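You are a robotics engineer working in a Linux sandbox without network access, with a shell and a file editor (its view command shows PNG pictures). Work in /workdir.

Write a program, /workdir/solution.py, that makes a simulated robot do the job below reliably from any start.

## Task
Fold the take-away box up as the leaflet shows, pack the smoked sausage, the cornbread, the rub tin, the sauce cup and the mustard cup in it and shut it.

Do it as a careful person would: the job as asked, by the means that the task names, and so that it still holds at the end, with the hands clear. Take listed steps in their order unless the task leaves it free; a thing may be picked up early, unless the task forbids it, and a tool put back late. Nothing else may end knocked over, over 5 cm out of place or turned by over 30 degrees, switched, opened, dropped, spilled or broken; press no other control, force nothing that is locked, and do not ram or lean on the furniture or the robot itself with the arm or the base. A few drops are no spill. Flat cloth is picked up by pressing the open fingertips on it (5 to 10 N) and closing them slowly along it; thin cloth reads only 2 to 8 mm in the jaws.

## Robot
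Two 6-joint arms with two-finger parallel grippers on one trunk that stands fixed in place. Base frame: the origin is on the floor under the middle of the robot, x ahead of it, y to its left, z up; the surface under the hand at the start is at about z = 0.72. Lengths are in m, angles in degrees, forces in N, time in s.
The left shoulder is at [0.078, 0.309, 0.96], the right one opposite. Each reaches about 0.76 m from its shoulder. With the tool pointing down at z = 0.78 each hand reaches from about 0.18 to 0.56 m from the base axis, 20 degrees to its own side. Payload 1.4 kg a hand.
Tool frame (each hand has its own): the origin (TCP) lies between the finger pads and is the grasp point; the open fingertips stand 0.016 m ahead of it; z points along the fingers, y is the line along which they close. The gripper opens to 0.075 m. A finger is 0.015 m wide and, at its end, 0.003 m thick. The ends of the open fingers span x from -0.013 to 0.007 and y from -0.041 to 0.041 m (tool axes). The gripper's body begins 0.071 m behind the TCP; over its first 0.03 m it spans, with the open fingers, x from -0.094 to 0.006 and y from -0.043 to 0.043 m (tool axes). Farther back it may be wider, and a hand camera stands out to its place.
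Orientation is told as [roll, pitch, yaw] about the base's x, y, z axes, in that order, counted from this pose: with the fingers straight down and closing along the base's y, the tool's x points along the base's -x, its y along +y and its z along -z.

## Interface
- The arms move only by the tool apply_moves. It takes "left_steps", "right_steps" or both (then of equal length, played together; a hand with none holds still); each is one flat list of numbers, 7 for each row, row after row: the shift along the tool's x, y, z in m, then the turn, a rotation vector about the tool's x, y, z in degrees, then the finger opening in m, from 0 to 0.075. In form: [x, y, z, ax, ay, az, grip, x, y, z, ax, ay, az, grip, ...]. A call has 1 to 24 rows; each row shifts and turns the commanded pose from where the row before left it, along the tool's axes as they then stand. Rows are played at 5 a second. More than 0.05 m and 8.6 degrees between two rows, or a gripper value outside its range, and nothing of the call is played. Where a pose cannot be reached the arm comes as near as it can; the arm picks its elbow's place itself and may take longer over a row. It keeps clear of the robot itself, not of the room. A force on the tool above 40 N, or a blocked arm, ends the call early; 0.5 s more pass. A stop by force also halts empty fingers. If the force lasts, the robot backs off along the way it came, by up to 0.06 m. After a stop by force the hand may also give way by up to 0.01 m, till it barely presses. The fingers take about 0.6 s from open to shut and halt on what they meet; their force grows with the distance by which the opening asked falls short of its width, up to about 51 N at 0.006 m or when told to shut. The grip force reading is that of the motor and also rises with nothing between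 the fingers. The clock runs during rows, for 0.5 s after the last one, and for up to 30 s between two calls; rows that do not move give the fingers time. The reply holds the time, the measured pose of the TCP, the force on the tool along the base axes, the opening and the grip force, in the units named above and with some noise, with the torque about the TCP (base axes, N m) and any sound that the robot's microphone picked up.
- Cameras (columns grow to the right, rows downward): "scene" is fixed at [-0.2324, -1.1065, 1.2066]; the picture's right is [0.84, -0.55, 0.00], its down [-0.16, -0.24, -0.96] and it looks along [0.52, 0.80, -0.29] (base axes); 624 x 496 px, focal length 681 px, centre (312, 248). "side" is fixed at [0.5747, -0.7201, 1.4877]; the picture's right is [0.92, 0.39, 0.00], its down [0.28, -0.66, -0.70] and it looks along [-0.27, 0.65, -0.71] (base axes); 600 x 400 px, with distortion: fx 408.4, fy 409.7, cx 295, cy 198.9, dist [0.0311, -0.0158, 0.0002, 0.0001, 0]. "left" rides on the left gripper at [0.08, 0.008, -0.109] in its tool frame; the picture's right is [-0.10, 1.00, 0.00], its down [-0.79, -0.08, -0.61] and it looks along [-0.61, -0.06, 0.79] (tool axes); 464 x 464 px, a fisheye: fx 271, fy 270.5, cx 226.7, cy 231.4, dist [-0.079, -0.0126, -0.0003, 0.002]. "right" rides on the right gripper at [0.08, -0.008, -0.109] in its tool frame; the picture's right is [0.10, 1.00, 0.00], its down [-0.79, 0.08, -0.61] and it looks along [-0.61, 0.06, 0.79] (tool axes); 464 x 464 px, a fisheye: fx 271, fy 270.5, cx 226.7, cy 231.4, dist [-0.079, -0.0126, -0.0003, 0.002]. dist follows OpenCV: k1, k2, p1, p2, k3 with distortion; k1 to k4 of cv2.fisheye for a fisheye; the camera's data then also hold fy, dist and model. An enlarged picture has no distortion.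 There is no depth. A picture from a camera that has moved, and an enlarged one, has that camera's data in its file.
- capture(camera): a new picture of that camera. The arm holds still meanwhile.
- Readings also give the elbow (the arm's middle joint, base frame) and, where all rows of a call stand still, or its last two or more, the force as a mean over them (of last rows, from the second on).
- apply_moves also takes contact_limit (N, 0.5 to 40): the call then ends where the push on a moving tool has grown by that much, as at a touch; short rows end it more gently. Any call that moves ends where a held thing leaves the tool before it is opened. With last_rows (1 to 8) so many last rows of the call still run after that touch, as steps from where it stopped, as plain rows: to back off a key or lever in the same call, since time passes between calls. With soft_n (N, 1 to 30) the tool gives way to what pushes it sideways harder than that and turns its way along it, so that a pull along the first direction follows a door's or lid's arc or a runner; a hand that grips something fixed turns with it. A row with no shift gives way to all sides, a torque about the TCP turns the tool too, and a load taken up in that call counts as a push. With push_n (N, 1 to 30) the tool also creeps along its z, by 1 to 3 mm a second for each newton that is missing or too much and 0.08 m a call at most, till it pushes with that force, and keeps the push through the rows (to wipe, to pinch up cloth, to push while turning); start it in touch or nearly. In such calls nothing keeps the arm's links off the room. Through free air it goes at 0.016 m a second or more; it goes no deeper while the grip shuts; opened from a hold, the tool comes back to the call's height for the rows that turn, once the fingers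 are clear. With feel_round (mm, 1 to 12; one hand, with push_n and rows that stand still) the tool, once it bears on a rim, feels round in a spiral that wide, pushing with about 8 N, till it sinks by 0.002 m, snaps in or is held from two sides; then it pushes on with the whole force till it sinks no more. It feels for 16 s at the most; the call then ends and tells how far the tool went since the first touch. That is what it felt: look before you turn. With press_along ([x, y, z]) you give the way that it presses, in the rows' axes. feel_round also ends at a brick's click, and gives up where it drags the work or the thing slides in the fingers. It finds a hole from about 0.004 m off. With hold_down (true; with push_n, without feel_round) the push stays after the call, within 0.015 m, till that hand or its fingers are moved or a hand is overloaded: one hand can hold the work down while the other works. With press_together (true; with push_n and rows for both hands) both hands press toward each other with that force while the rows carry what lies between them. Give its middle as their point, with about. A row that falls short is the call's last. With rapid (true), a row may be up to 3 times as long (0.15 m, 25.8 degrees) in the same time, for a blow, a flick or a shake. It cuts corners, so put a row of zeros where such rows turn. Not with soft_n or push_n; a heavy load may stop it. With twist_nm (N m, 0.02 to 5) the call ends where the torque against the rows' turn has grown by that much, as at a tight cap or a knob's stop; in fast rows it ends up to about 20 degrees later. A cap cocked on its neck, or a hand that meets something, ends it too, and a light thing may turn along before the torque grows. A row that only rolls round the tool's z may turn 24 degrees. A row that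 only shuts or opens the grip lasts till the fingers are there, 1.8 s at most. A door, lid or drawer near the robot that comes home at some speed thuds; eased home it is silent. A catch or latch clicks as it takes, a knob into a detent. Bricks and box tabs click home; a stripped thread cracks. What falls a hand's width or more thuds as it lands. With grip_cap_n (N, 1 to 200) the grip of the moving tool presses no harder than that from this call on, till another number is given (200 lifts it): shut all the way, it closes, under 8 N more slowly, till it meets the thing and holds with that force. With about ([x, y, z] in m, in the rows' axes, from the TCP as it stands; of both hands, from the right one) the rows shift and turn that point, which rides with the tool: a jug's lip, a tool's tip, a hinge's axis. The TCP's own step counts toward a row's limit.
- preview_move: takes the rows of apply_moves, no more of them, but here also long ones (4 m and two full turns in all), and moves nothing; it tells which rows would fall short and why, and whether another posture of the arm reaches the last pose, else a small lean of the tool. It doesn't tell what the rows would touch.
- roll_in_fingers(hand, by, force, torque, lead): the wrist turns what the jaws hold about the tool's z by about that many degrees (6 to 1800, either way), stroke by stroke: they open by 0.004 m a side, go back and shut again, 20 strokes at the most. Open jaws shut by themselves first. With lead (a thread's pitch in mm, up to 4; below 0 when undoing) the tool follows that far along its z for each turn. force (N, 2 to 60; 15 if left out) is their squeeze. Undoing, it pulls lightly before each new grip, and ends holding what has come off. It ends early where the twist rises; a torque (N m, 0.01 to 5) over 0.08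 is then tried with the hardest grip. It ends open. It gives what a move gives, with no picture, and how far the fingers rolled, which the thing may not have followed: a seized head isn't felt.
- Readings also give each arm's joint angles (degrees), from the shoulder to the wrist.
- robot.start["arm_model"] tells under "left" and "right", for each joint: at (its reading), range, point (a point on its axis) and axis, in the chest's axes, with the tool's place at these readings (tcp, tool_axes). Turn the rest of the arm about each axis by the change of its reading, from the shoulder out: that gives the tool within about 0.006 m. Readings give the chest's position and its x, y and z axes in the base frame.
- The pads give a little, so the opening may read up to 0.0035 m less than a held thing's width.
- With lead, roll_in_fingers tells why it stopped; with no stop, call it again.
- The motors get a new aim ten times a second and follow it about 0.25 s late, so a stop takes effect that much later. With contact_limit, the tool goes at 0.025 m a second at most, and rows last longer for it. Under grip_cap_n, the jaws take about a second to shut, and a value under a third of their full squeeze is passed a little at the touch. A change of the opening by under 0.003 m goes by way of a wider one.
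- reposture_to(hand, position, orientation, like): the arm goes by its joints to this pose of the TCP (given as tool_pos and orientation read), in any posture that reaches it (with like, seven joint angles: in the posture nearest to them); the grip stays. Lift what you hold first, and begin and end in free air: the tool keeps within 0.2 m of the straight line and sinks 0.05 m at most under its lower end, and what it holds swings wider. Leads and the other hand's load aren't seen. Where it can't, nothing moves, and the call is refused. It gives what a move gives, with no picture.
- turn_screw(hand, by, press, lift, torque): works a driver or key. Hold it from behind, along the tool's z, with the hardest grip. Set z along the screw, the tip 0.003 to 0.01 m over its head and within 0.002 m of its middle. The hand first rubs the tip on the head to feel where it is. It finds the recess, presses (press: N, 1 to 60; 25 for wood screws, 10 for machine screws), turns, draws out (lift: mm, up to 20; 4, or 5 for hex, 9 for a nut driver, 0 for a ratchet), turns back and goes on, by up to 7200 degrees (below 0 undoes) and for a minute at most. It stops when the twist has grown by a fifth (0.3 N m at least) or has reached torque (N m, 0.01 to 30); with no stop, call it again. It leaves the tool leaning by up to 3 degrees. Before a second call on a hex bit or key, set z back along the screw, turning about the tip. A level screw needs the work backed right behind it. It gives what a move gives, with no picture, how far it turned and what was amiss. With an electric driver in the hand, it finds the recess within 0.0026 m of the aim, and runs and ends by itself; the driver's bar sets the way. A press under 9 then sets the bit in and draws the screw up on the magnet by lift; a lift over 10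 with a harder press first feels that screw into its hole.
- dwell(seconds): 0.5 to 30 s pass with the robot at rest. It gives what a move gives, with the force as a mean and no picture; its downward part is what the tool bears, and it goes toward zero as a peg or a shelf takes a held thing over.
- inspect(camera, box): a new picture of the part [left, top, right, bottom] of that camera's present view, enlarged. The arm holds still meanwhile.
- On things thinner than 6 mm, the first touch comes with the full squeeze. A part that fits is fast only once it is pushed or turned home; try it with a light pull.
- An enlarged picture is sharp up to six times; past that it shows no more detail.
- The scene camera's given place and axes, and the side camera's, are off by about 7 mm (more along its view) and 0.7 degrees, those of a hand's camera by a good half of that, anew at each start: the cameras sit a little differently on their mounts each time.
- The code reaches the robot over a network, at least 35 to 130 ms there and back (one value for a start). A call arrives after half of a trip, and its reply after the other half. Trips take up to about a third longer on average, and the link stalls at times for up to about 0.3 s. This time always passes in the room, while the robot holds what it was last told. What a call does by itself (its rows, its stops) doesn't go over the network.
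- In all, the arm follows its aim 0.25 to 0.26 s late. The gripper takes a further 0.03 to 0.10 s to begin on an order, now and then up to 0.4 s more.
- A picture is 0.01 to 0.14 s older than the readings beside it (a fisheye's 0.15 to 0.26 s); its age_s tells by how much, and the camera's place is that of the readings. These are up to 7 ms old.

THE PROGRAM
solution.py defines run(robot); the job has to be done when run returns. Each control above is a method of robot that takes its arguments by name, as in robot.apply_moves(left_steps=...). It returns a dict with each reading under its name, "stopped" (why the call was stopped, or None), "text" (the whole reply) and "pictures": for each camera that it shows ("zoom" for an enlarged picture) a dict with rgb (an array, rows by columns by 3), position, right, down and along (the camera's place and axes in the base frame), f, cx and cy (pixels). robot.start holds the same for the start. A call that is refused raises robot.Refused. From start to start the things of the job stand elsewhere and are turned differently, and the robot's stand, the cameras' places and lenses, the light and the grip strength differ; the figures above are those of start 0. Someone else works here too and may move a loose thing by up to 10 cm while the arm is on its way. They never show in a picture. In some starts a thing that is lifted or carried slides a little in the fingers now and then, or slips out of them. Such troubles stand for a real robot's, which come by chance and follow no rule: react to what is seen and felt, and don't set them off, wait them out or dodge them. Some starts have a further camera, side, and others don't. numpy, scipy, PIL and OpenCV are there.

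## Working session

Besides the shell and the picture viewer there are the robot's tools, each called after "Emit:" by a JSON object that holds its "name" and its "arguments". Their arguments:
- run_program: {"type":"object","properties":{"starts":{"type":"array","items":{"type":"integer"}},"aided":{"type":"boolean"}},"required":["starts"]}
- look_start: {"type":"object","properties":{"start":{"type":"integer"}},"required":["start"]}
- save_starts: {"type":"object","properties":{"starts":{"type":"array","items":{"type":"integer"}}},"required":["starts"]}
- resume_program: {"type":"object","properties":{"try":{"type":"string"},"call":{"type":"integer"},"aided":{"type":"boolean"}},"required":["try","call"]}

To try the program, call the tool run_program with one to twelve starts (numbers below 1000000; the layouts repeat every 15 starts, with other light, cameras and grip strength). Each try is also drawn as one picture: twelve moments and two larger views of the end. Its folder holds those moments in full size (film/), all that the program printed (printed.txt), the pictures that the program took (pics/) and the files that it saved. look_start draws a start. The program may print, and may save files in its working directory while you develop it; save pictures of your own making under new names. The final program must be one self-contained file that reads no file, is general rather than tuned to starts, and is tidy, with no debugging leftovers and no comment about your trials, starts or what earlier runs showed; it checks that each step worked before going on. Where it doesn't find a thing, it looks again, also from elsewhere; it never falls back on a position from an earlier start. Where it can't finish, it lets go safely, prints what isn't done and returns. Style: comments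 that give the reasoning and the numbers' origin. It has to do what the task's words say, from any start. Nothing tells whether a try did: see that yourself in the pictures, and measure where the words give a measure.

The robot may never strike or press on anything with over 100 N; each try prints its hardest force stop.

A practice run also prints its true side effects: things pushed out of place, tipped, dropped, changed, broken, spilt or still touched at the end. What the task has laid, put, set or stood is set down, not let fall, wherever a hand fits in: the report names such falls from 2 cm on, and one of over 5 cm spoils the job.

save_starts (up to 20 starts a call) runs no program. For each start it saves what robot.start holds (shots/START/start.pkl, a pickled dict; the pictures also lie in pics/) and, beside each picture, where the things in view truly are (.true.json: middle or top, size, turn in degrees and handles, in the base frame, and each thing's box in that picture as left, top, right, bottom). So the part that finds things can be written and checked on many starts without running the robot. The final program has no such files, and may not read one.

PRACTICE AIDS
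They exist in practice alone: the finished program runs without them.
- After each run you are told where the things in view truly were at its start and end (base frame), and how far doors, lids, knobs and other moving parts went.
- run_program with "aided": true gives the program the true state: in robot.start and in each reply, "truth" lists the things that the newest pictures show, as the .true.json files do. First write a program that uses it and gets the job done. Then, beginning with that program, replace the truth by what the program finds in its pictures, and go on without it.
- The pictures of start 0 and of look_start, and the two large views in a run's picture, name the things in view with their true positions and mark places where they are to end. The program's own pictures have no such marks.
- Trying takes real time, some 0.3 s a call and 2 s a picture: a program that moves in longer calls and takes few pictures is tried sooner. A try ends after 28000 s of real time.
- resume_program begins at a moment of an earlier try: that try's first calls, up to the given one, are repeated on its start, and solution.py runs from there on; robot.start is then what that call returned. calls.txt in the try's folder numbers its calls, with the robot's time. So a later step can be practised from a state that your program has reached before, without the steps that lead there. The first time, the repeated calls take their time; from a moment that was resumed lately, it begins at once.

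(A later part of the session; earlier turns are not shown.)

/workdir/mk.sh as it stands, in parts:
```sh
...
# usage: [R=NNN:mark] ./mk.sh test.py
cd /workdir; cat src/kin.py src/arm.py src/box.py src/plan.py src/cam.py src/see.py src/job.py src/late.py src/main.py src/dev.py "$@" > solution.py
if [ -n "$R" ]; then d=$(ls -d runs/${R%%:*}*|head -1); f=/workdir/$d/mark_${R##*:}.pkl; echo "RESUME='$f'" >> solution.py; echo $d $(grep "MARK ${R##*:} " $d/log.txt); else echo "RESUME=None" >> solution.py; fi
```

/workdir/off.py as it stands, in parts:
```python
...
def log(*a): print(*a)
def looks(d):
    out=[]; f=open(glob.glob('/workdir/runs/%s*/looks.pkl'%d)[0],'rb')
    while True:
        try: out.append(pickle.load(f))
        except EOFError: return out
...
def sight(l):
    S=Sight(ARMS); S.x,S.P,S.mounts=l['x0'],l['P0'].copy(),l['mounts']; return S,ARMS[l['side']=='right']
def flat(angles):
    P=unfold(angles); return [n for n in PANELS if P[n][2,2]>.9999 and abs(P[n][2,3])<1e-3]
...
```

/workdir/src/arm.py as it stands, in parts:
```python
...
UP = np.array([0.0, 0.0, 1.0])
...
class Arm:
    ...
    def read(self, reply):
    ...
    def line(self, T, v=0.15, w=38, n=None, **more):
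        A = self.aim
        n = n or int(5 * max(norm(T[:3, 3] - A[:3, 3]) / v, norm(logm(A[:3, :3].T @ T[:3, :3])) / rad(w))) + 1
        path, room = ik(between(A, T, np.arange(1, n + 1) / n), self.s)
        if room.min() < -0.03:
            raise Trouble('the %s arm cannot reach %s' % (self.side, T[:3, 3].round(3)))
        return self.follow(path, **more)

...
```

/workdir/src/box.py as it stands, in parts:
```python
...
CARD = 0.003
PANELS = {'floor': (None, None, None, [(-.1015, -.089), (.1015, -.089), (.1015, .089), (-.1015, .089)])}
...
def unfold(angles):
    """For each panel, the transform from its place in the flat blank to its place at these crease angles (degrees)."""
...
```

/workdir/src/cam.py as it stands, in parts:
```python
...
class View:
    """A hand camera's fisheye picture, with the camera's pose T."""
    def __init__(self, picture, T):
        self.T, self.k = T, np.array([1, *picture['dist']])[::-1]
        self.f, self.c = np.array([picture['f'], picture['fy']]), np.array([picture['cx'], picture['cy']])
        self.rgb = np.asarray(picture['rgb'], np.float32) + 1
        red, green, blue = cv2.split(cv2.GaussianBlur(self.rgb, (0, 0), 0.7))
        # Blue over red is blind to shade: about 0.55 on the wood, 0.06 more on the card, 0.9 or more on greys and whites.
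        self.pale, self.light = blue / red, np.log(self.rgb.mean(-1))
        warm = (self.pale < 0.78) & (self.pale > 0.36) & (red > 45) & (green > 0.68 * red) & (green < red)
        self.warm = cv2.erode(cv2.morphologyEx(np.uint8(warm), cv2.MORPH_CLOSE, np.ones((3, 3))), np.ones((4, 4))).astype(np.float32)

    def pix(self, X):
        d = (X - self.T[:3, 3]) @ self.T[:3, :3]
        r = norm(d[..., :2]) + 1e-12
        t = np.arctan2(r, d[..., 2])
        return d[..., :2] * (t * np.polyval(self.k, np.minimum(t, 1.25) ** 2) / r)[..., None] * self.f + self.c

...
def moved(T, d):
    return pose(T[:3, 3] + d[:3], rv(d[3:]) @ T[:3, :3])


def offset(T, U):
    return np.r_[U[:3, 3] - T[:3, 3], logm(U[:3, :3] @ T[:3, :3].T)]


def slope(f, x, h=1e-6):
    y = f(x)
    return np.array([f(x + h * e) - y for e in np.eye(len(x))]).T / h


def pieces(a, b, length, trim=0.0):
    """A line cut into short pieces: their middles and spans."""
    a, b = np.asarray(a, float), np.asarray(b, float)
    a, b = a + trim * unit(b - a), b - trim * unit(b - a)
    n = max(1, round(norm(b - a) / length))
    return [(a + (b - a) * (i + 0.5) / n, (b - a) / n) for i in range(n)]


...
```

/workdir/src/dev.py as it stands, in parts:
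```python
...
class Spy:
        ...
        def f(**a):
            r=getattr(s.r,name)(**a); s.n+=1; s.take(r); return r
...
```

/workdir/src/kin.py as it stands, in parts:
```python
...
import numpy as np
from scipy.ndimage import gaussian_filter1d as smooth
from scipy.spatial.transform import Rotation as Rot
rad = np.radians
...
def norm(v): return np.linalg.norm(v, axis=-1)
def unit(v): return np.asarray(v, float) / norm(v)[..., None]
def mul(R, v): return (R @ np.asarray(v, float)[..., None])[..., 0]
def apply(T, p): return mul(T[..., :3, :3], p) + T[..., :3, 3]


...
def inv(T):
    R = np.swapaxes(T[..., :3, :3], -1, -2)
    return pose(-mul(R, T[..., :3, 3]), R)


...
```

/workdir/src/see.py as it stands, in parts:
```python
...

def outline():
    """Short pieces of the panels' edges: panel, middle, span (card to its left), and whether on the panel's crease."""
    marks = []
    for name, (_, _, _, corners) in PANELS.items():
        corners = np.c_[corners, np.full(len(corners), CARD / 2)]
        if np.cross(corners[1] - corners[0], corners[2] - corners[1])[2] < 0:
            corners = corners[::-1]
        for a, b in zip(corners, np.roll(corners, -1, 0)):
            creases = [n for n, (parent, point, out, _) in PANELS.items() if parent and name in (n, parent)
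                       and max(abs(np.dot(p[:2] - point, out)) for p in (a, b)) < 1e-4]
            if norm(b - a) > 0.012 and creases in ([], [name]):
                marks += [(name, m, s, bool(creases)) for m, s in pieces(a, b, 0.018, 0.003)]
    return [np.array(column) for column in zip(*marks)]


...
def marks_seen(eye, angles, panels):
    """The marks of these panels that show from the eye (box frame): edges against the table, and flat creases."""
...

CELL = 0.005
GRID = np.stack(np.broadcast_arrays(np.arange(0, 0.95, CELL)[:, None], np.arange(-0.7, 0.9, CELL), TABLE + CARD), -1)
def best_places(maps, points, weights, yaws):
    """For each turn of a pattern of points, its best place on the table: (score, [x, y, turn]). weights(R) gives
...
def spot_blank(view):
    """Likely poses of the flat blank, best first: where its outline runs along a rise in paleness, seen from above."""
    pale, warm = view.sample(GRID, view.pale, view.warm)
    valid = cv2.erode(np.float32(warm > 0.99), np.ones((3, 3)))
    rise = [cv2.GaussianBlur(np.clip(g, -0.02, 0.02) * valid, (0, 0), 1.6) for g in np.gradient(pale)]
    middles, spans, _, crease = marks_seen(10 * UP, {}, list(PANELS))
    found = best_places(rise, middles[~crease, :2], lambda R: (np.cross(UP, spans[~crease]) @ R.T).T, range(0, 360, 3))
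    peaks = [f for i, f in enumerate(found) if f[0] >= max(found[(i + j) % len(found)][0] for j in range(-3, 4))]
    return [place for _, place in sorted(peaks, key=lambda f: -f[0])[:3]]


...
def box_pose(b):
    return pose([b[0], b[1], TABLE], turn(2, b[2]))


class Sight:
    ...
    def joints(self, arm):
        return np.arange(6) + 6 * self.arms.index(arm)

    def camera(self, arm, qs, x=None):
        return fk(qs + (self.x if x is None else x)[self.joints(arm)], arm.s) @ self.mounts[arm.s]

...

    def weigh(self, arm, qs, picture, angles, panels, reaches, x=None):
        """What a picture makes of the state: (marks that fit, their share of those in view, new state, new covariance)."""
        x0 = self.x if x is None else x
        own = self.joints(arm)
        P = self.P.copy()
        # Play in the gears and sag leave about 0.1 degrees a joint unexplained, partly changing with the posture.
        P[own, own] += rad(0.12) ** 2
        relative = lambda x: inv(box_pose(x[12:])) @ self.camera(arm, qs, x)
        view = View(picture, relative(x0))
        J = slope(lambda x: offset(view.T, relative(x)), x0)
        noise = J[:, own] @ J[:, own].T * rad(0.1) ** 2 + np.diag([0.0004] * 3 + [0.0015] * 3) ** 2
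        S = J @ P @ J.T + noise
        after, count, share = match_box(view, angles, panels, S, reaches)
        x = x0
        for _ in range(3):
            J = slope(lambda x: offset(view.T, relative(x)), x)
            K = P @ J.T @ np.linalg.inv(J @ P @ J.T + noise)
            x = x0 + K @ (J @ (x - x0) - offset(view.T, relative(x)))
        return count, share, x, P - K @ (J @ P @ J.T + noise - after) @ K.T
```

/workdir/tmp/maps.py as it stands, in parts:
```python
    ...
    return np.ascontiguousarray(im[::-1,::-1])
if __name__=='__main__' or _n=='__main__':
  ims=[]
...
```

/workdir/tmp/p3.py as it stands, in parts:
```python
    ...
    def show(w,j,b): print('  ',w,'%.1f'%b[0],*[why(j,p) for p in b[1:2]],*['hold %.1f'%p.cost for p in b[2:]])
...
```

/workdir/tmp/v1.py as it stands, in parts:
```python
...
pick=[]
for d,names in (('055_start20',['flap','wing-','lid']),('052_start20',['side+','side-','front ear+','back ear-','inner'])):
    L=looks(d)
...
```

View /workdir/tmp/a.png

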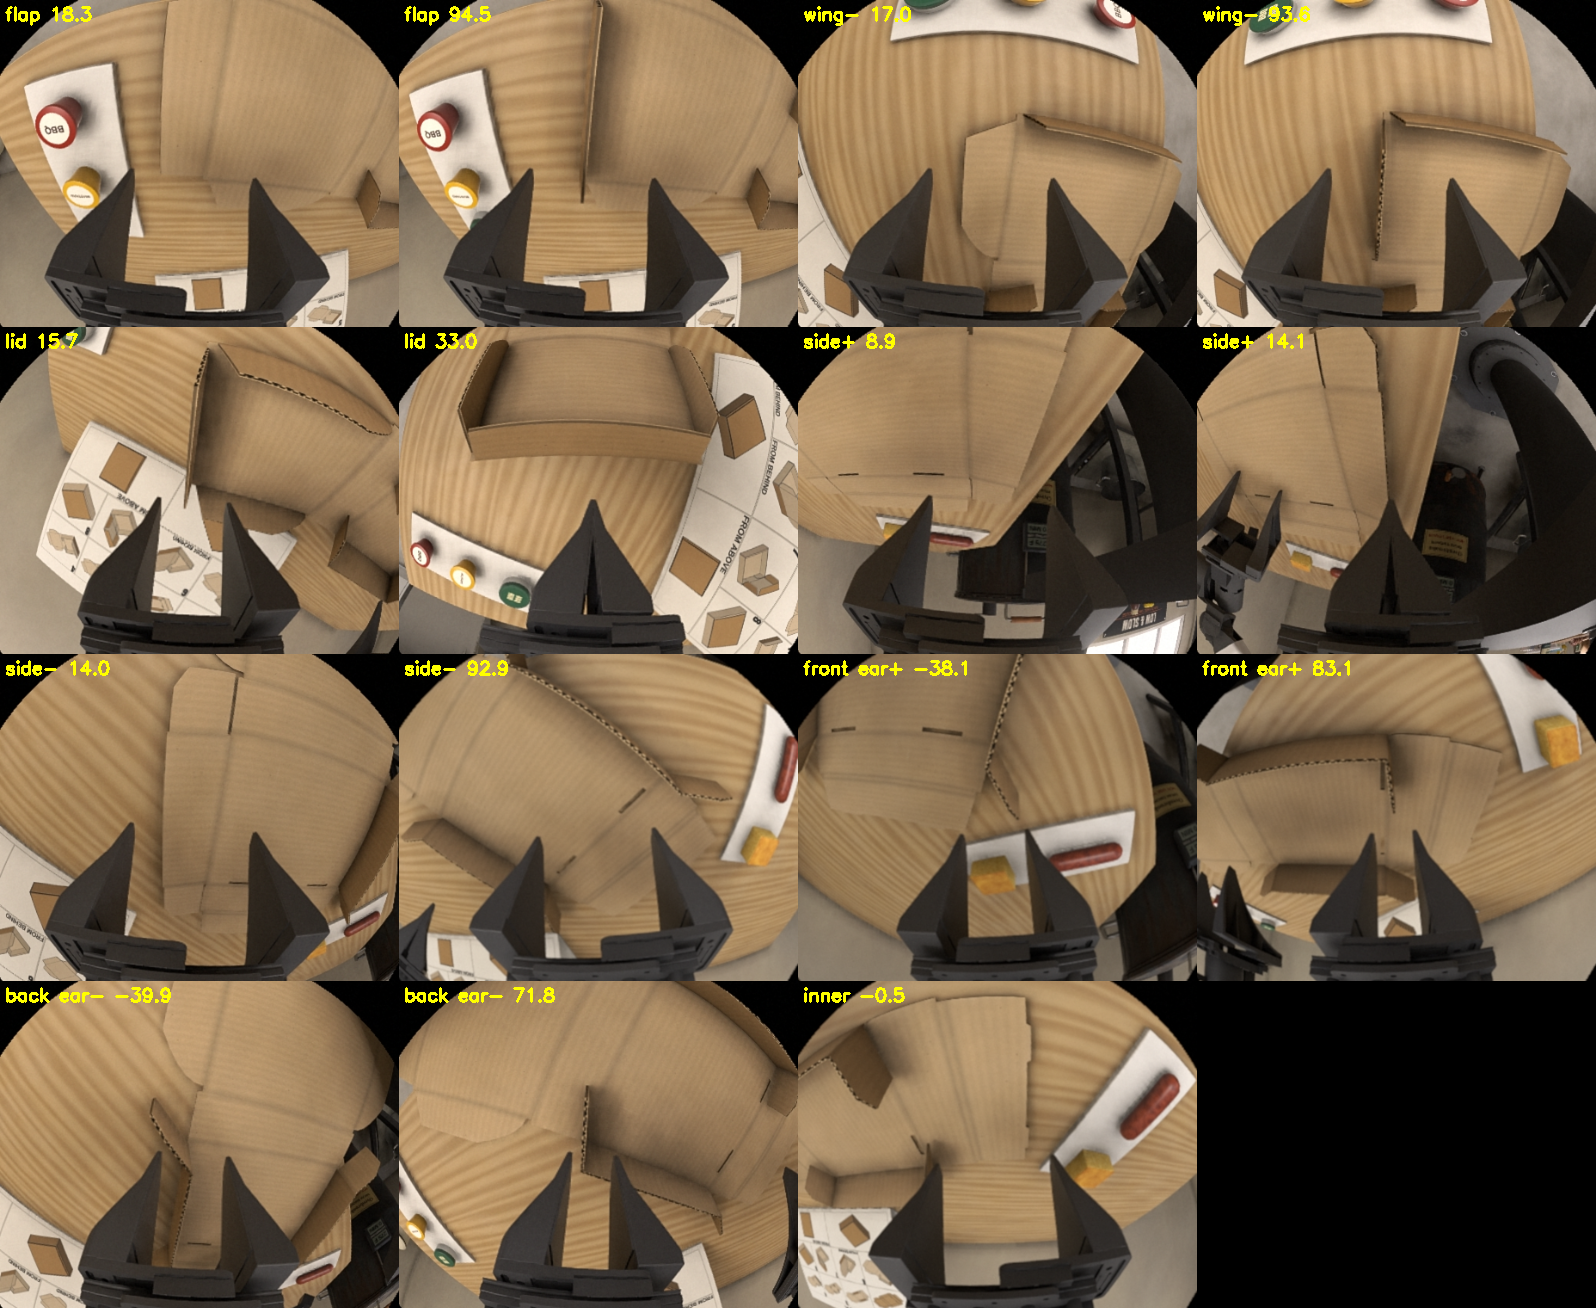

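```bash
cd /workdir && cp src/see.py tmp/see_old.py && python3 - <<'E'
s=open('src/see.py').read()
a=s.index("def outline():"); b=s.index("CELL = 0.005")
new='''CREASES = [name for name in PANELS if name != 'floor']


def lineage(name):
    """The creases between the floor and this panel."""
    return [] if name == 'floor' else lineage(PANELS[name][0]) + [name]


def outline():
    """Short pieces of the panels' edges: panel, middle, span (card to its left), and the crease it lies on, if any."""
    marks = []
    for name, (_, _, _, corners) in PANELS.items():
        corners = np.c_[corners, np.full(len(corners), CARD / 2)]
        if np.cross(corners[1] - corners[0], corners[2] - corners[1])[2] < 0:
            corners = corners[::-1]
        for a, b in zip(corners, np.roll(corners, -1, 0)):
            creases = [n for n, (parent, point, out, _) in PANELS.items() if parent and name in (n, parent)
                       and max(abs(np.dot(p[:2] - point, out)) for p in (a, b)) < 1e-4]
            if norm(b - a) > 0.012:
                marks += [(name, m, s, ''.join(creases)) for m, s in pieces(a, b, 0.015, 0.003)]
    return [np.array(column) for column in zip(*marks)]


MARK_PANEL, MARK_MIDDLE, MARK_SPAN, MARK_CREASE = outline()
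MARK_MOVED = np.array([[crease in lineage(name) for crease in CREASES] for name in MARK_PANEL])
MARK_INDEX = np.array([list(PANELS).index(name) for name in MARK_PANEL])


def first_card(eye, X, places):
    """How far along the rays from the eye to the points X (at 1) they first meet a panel; 9 where none."""
    first = np.full(X.shape[:-1], 9.0)
    for name, T in places.items():
        e, d = (eye - T[:3, 3]) @ T[:3, :3], (X - eye) @ T[:3, :3]
        t = (CARD / 2 - e[2]) / (d[..., 2] + 1e-12)
        corners = np.array(PANELS[name][3])
        normals = (np.roll(corners, -1, 0) - corners) @ [[0, 1], [-1, 0]]
        side = (e[:2] + t[..., None] * d[..., :2]) @ normals.T > (normals * corners).sum(1)
        first = np.where((side.all(-1) | ~side.any(-1)) & (t > 0), np.minimum(first, t), first)
    return first


class Marks:
    """The pieces of edge that show from the eye (box frame). Each is a rim lying on the table, a flat crease, or else any
    edge of a raised panel; `far` is the second line of a cut face that shows. Panels beyond the creases `without` are left out."""

    def __init__(self, eye, angles, without=()):
        places = unfold(angles)
        T = np.array(list(places.values()))[MARK_INDEX]
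        middles, spans, normals = apply(T, MARK_MIDDLE), mul(T[:, :3, :3], MARK_SPAN), T[:, :3, 2]
        outward, facing = unit(np.cross(spans, normals)), np.sign(((eye - middles) * normals).sum(1))[:, None]
        bend, cut = np.array([angles.get(name, 0) for name in MARK_CREASE]), MARK_CREASE == ''
        across = unit(np.cross(spans, middles - eye))
        across *= np.sign((across * outward).sum(1))[:, None]
        hidden, inner, outer, beyond = first_card(eye, np.array([middles + 0.001 * outward - 0.002 * ~cut[:, None] * outward, middles - 0.005 * outward,
                                                                 middles + 0.004 * across, middles + 0.008 * across]), places)
        depth = norm(middles - eye)
        use = (np.minimum(hidden, inner) > 1 - 0.006 / depth) & ~MARK_MOVED[:, np.isin(CREASES, without)].any(1)
        # A crease is taken from its panel, or from the parent if the panel is out of sight behind it.
        use &= cut | (MARK_CREASE == MARK_PANEL) | (outer > 1.1)
        self.flat = ~cut & (np.abs(bend) < 30)
        self.rim = cut & (middles[:, 2] < CARD) & (normals[:, 2] > 0.995)
        use &= np.where(self.rim, np.minimum(outer, beyond) == 9, True) & np.where(self.flat, (facing[:, 0] > 0) & (outer > 0.97) & (outer < 9), True)
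        # A panel's edge that runs along another panel in the same plane is a slit or doesn't show.
        use &= ~cut | (np.abs(outer - 1) * depth > 0.004)
        # The two creases of the front wall's top run together, and the slots and tabs blur the lines beside them.
        if angles.get('front', 0) < 45:
            use &= ~(np.isin(MARK_PANEL, ['front', 'inner']) & (np.abs(np.abs(MARK_MIDDLE[:, 0]) - 0.055) < 0.025))
            use &= ~(self.flat & np.isin(MARK_CREASE, ['top', 'inner']))
        near = middles + CARD / 2 * facing * (normals - np.tan(rad(np.clip(bend, -100, 100)) / 2)[:, None] * outward)
        shows = cut & ~self.rim & (((eye - middles) * outward).sum(1) > 0)
        self.X, self.far = near[use], (near - CARD * facing * normals * shows[:, None])[use]
        self.spans, self.across, self.flat, self.rim, self.panel = spans[use], across[use], self.flat[use], self.rim[use], MARK_PANEL[use]
        hinges = np.array([places[name] for name in CREASES])
        points = apply(hinges, np.array([[*PANELS[name][1], CARD / 2] for name in CREASES]))
        axes = mul(hinges[:, :3, :3], np.array([[PANELS[name][2][1], -PANELS[name][2][0], 0] for name in CREASES]))
        # How each mark moves, as the camera sees it, with the camera's shift and turn and with each crease's angle.
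        self.motion = np.concatenate([np.broadcast_to(-np.eye(3), (len(self.X), 3, 3)), np.cross((self.X - eye)[:, None], np.eye(3)),
                                      np.cross(axes, self.X[:, None] - points) * MARK_MOVED[use][..., None]], 1)


STEPS_ACROSS = np.arange(-90, 91)


def evidence(view, marks):
    """For each mark and each step across it in the picture, the odds that the edge lies there (1 where the picture can't
    tell); and how many steps the mark moves with each of the unknowns."""
    uv = view.pix(marks.X)
    along = view.pix(marks.X + marks.spans / 2) - view.pix(marks.X - marks.spans / 2)
    normal = unit(along @ [[0, 1], [-1, 0]] + 1e-9)
    scale = ((view.pix(marks.X + 1e-4 * marks.across) - uv) * normal).sum(1) / 1e-4
    normal *= np.sign(scale)[:, None]
    # A step is half a pixel; for a flat crease, which is a faint dark line 5 mm wide, it is 0.4 mm.
    step = np.where(marks.flat, np.maximum(0.0004 * np.abs(scale), 0.3), 0.5)
    J = ((view.pix(marks.X[:, None] + 1e-5 * marks.motion) - uv[:, None]) * normal[:, None]).sum(-1) / 1e-5 / step[:, None]
    grid = uv[:, None, None] + STEPS_ACROSS[:, None, None] * (step[:, None] * normal)[:, None, None] + np.linspace(-0.5, 0.5, 7)[:, None] * along[:, None, None]
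    grid = np.float32(grid).reshape(len(uv), -1, 2)
    pale, light, brown, hand = (cv2.remap(image, grid[..., 0], grid[..., 1], cv2.INTER_LINEAR, borderValue=border).reshape(len(uv), -1, 7).mean(-1)
                                for image, border in ((view.pale, 0), (view.light, 0), (view.brown, 0), (view.hand, 1)))
    # Steps in paleness and in log brightness, in units of what the wood's grain makes of them.
    paler, lighter = -smooth(pale, 3.2, order=1) * 8 / 0.014, smooth(light, 1.6, order=1) * 4 / 0.04
    ridge = smooth(light, 4.5, order=2) * 20 / 0.005
    edge = np.hypot(0.7 * paler, lighter)
    edge /= 1 + edge / 12
    second = np.clip(np.arange(len(STEPS_ACROSS)) + np.rint(((view.pix(marks.far) - uv) * normal).sum(1) / step)[:, None].astype(int), 0, len(STEPS_ACROSS) - 1)
    edge = (edge + np.take_along_axis(edge, second, 1)) / 2
    response = np.where(marks.flat[:, None], ridge * (ridge < 16) * 0.7, np.where(marks.rim[:, None], np.minimum(paler, 8), edge))
    inside = np.roll(smooth(brown, 2), 7, 1) > 0.8
    valid = (smooth(hand, 4) < 0.05) & (norm(along) > 3)[:, None] & (np.abs(STEPS_ACROSS) < 84)
    weight = np.maximum(response, 0) ** 3 * inside * valid
    valid &= ~(marks.flat | marks.rim)[:, None] | (smooth(brown, 5) > 0.95)
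    weight *= valid
    # An edge counts for less among many others, and one in four doesn't show at all.
    return np.where(valid, 0.25 + 0.75 * weight / (smooth(weight, 22) + 1.5), 1.0), J


def best_fit(odds, J, mean, covariance, starts):
    """The change of the unknowns that puts the marks on the likeliest places: (score, change, covariance, each mark's odds).
    Many guesses drawn from the prior are tried on blurred odds, and the best are refined on ever sharper ones."""
    root, n = np.linalg.cholesky(covariance), np.arange(len(odds))
    A, zero = J @ root, J @ mean - STEPS_ACROSS[0]
    cells = lambda Z: np.clip(np.rint(zero + Z @ A.T).astype(int), 0, len(STEPS_ACROSS) - 1)
    Z = np.random.default_rng(0).normal(size=(starts, len(root))) * np.linspace(0, 1.5, starts)[:, None]
    spread = np.percentile(norm(A), 75)
    blurs = [b for b in (10, 6.5, 4) if b < spread * 0.7 and starts > 1] + [2.6, 1.8, 1.8]
    for blur, keep in zip(blurs, (24, 12, 8, 6, 4, 4)):
        blurred, pull = smooth(odds, blur), smooth(odds, blur, order=1) * blur ** 2
        scores = np.log(blurred[n, cells(Z)]).sum(1) - 0.5 * (Z ** 2).sum(1) * (blur < blurs[0])
        Z = Z[np.argsort(-scores)[:keep]]
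        for _ in range(5):
            k = cells(Z)
            share = np.clip(1 - 0.25 / blurred[n, k], 0, 1) * (odds[n, k] != 1)
            target = k + 1.5 * pull[n, k] / np.maximum(blurred[n, k] - 0.25, 0.05) - zero
            weights = share ** 2 / (blur ** 2 + 4)
            H = np.eye(len(root)) + (A.T * weights[:, None]) @ A
            Z = np.linalg.solve(H, ((weights * target) @ A)[..., None])[..., 0]
    found = blurred[n, cells(Z)]
    # Neighbouring marks are alike, so two count as one.
    scores = np.log(found).sum(1) / 2 - 0.5 * (Z ** 2).sum(1)
    i = scores.argmax()
    return scores[i], mean + root @ Z[i], root @ np.linalg.inv(H[i]) @ root.T, np.where(odds[n, cells(Z[i])] == 1, 1, found[i])


class Match:
    """A view, posed in the box's frame, and the creases' angles, both fitted to the picture. prior is the covariance of the
    view's shift and turn, spreads the angles' standard deviations."""

    def __init__(self, view, T, prior, angles, spreads, without=(), starts=400):
        free = [name for name in CREASES if spreads.get(name, 0) > 0]
        columns = [*range(6)] + [6 + CREASES.index(name) for name in free]
        covariance = block_diag(prior, np.diag(rad([spreads[name] for name in free]) ** 2))
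        self.T, self.angles, self.score, self.count, self.share = T, dict(angles), 0.0, 0, 0.0
        self.after, self.spreads, self.support, d = prior, dict(spreads), {}, np.zeros(len(columns))
        for tries in (starts, 1):
            view.T = self.T
            marks = Marks(self.T[:3, 3], self.angles, without)
            if len(marks.X) < 6:
                return
            odds, J = evidence(view, marks)
            self.score, change, after, found = best_fit(odds, J[:, columns], -d, covariance, tries, d)
            d = d + change
            self.T = moved(T, d[:6])
            self.angles.update({name: angles[name] + np.degrees(a) for name, a in zip(free, d[6:])})
        self.after, self.count = after[:6, :6], (found > 1.5).sum()
        self.share = self.count / max((found != 1).sum(), 1)
        self.spreads.update(zip(free, np.degrees(np.sqrt(np.diag(after)[6:]))))
        self.support = {name: np.log(found[marks.panel == name]).sum() for name in PANELS}


'''
new=new.replace("def best_fit(odds, J, mean, covariance, starts):","def best_fit(odds, J, mean, covariance, starts):").replace("covariance, tries, d)","covariance, tries)")
new=new.replace("Z = np.random.default_rng(0).normal(size=(starts, len(root))) * np.linspace(0, 1.5, starts)[:, None]","Z = np.random.default_rng(0).normal(size=(starts, len(root))) * np.linspace(0, 1.5, starts)[:, None] - np.linalg.solve(root, mean)")
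s=s[:a]+new+s[b:]
s=s.replace("""    middles, spans, _, crease = marks_seen(10 * UP, {}, list(PANELS))
    found = best_places(rise, middles[~crease, :2], lambda R: (np.cross(UP, spans[~crease]) @ R.T).T, range(0, 360, 3))""","""    marks = Marks(10 * UP, {})
    found = best_places(rise, marks.X[marks.rim, :2], lambda R: (np.cross(UP, marks.spans[marks.rim]) @ R.T).T, range(0, 360, 3))""")
a=s.index("    def weigh(")
s=s[:a]+'''    def weigh(self, shot, angles, spreads, without=(), x=None):
        """What a picture makes of the state: a Match, with the new state x and its covariance P."""
        arm, qs, view = shot
        x0 = self.x if x is None else x
        own = self.joints(arm)
        P = self.P.copy()
        # Play in the gears and sag leave about 0.1 degrees a joint unexplained, partly changing with the posture.
        P[own, own] += rad(0.12) ** 2
        relative = lambda x: inv(box_pose(x[12:])) @ self.camera(arm, qs, x)
        T = relative(x0)
        J = slope(lambda x: offset(T, relative(x)), x0)
        noise = J[:, own] @ J[:, own].T * rad(0.1) ** 2 + np.diag([0.0004] * 3 + [0.0015] * 3) ** 2
        match, x = Match(view, T, J @ P @ J.T + noise, angles, spreads, without), x0
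        for _ in range(3):
            J = slope(lambda x: offset(match.T, relative(x)), x)
            K = P @ J.T @ np.linalg.inv(J @ P @ J.T + noise)
            x = x0 + K @ (J @ (x - x0) - offset(match.T, relative(x)))
        match.x, match.P = x, P - K @ (J @ P @ J.T + noise - match.after) @ K.T
        return match
'''
open('src/see.py','w').write(s)
s=open('src/cam.py').read()
s=s.replace("""        self.warm = cv2.erode(""","""        # Card in shade is darker and redder; the hands and the picture's corners are dark grey.
        self.brown = np.float32((self.pale < 0.78) & (self.pale > 0.25) & (red > 25) & (green > 0.55 * red) & (green < red))
        self.hand = np.float32(cv2.morphologyEx(np.uint8((self.brown == 0) & (red < 110)), cv2.MORPH_OPEN, np.ones((4, 4))))
        self.warm = cv2.erode(""")
open('src/cam.py','w').write(s)
E
head -12 src/kin.py; grep -n "^def " src/kin.py
sed -i 's/^from scipy.ndimage/from scipy.linalg import block_diag\nfrom scipy.ndimage/' src/kin.py
cat > tmp/v2.py <<'E'
import sys; sys.path.insert(0,'/workdir')
from off import *
def paint(l,m,z=1.0,txt=''):
    v=View(l['pic'],m.T); M=Marks(m.T[:3,3],m.angles); odds,_=evidence(v,M); f=smooth(odds,1.8)[:,90]
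    im=cv2.resize(np.array(l['pic']['rgb']),None,fx=z,fy=z)
    for X,s,o,o0 in zip(M.X,M.spans,f,odds[:,90]):
        a,b=(np.int32((v.pix(X+k*s)+.5)*z*16-8) for k in(-.25,.25))
        cv2.line(im,tuple(a),tuple(b),(90,90,255) if o0==1 else (0,255,0) if o>1.5 else (255,0,0),1,cv2.LINE_AA,4)
    cv2.putText(im,txt,(5,16),0,.5,(255,255,0),1); return im[:int(370*z)]
def sheet(ims,c=4):
    while len(ims)%c: ims.append(0*ims[0])
    Image.fromarray(np.vstack([np.hstack(ims[i:i+c]) for i in range(0,len(ims),c)])).save('/workdir/tmp/a.png')
if __name__=='__main__':
  ims=[]
  for d,names in (('055_start20',['flap','wing-','lid']),('052_start20',['side+','front ear+','inner'])):
    L=looks(d)
    for n in names:
        ls=[l for l in L if l['name']==n]
        for l in ls[0],ls[-1]:
            S,a=sight(l); t=time.time(); ang=dict(l['angles'])
            m=S.weigh((a,l['qs'],View(l['pic'],None)),ang,{k:(5 if k==n else 2) for k,v in ang.items() if abs(v)>1.5})
            ims.append(paint(l,m,.86,'%s %.0f>%.1f(%.1f) s%.0f n%d %.2f'%(n,ang[n],m.angles[n],m.spreads.get(n,0),m.score,m.count,m.share)))
    print(time.time()-t)
  sheet(ims)
E
python3 tmp/v2.py
```

```text
import re

import cv2
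import numpy as np
from scipy.ndimage import gaussian_filter1d as smooth
from scipy.spatial.transform import Rotation as Rot

rad = np.radians
DOWN = np.diag([-1.0, 1.0, -1.0])
LINKS = np.array([0.264, 0.25225, 0.074])
CRANK = 0.24018
WRIST = np.array([0.044, 0.0, 0.1663])
16:def turn(axis, a):
28:def RX(deg): return turn(0, rad(deg))
29:def RY(deg): return turn(1, rad(deg))
30:def RZ(deg): return turn(2, rad(deg))
31:def rv(v): return Rot.from_rotvec(v).as_matrix()
32:def logm(R): return Rot.from_matrix(R).as_rotvec()
33:def norm(v): return np.linalg.norm(v, axis=-1)
34:def unit(v): return np.asarray(v, float) / norm(v)[..., None]
35:def mul(R, v): return (R @ np.asarray(v, float)[..., None])[..., 0]
36:def apply(T, p): return mul(T[..., :3, :3], p) + T[..., :3, 3]
39:def pose(p, R=np.eye(3)):
46:def inv(T):
51:def between(A, B, t):
56:def frames(q, s):
71:def fk(q, s):
75:def jacobian(q, s):
82:def ik(T, s):
0.08813285827636719
0.09696006774902344
```

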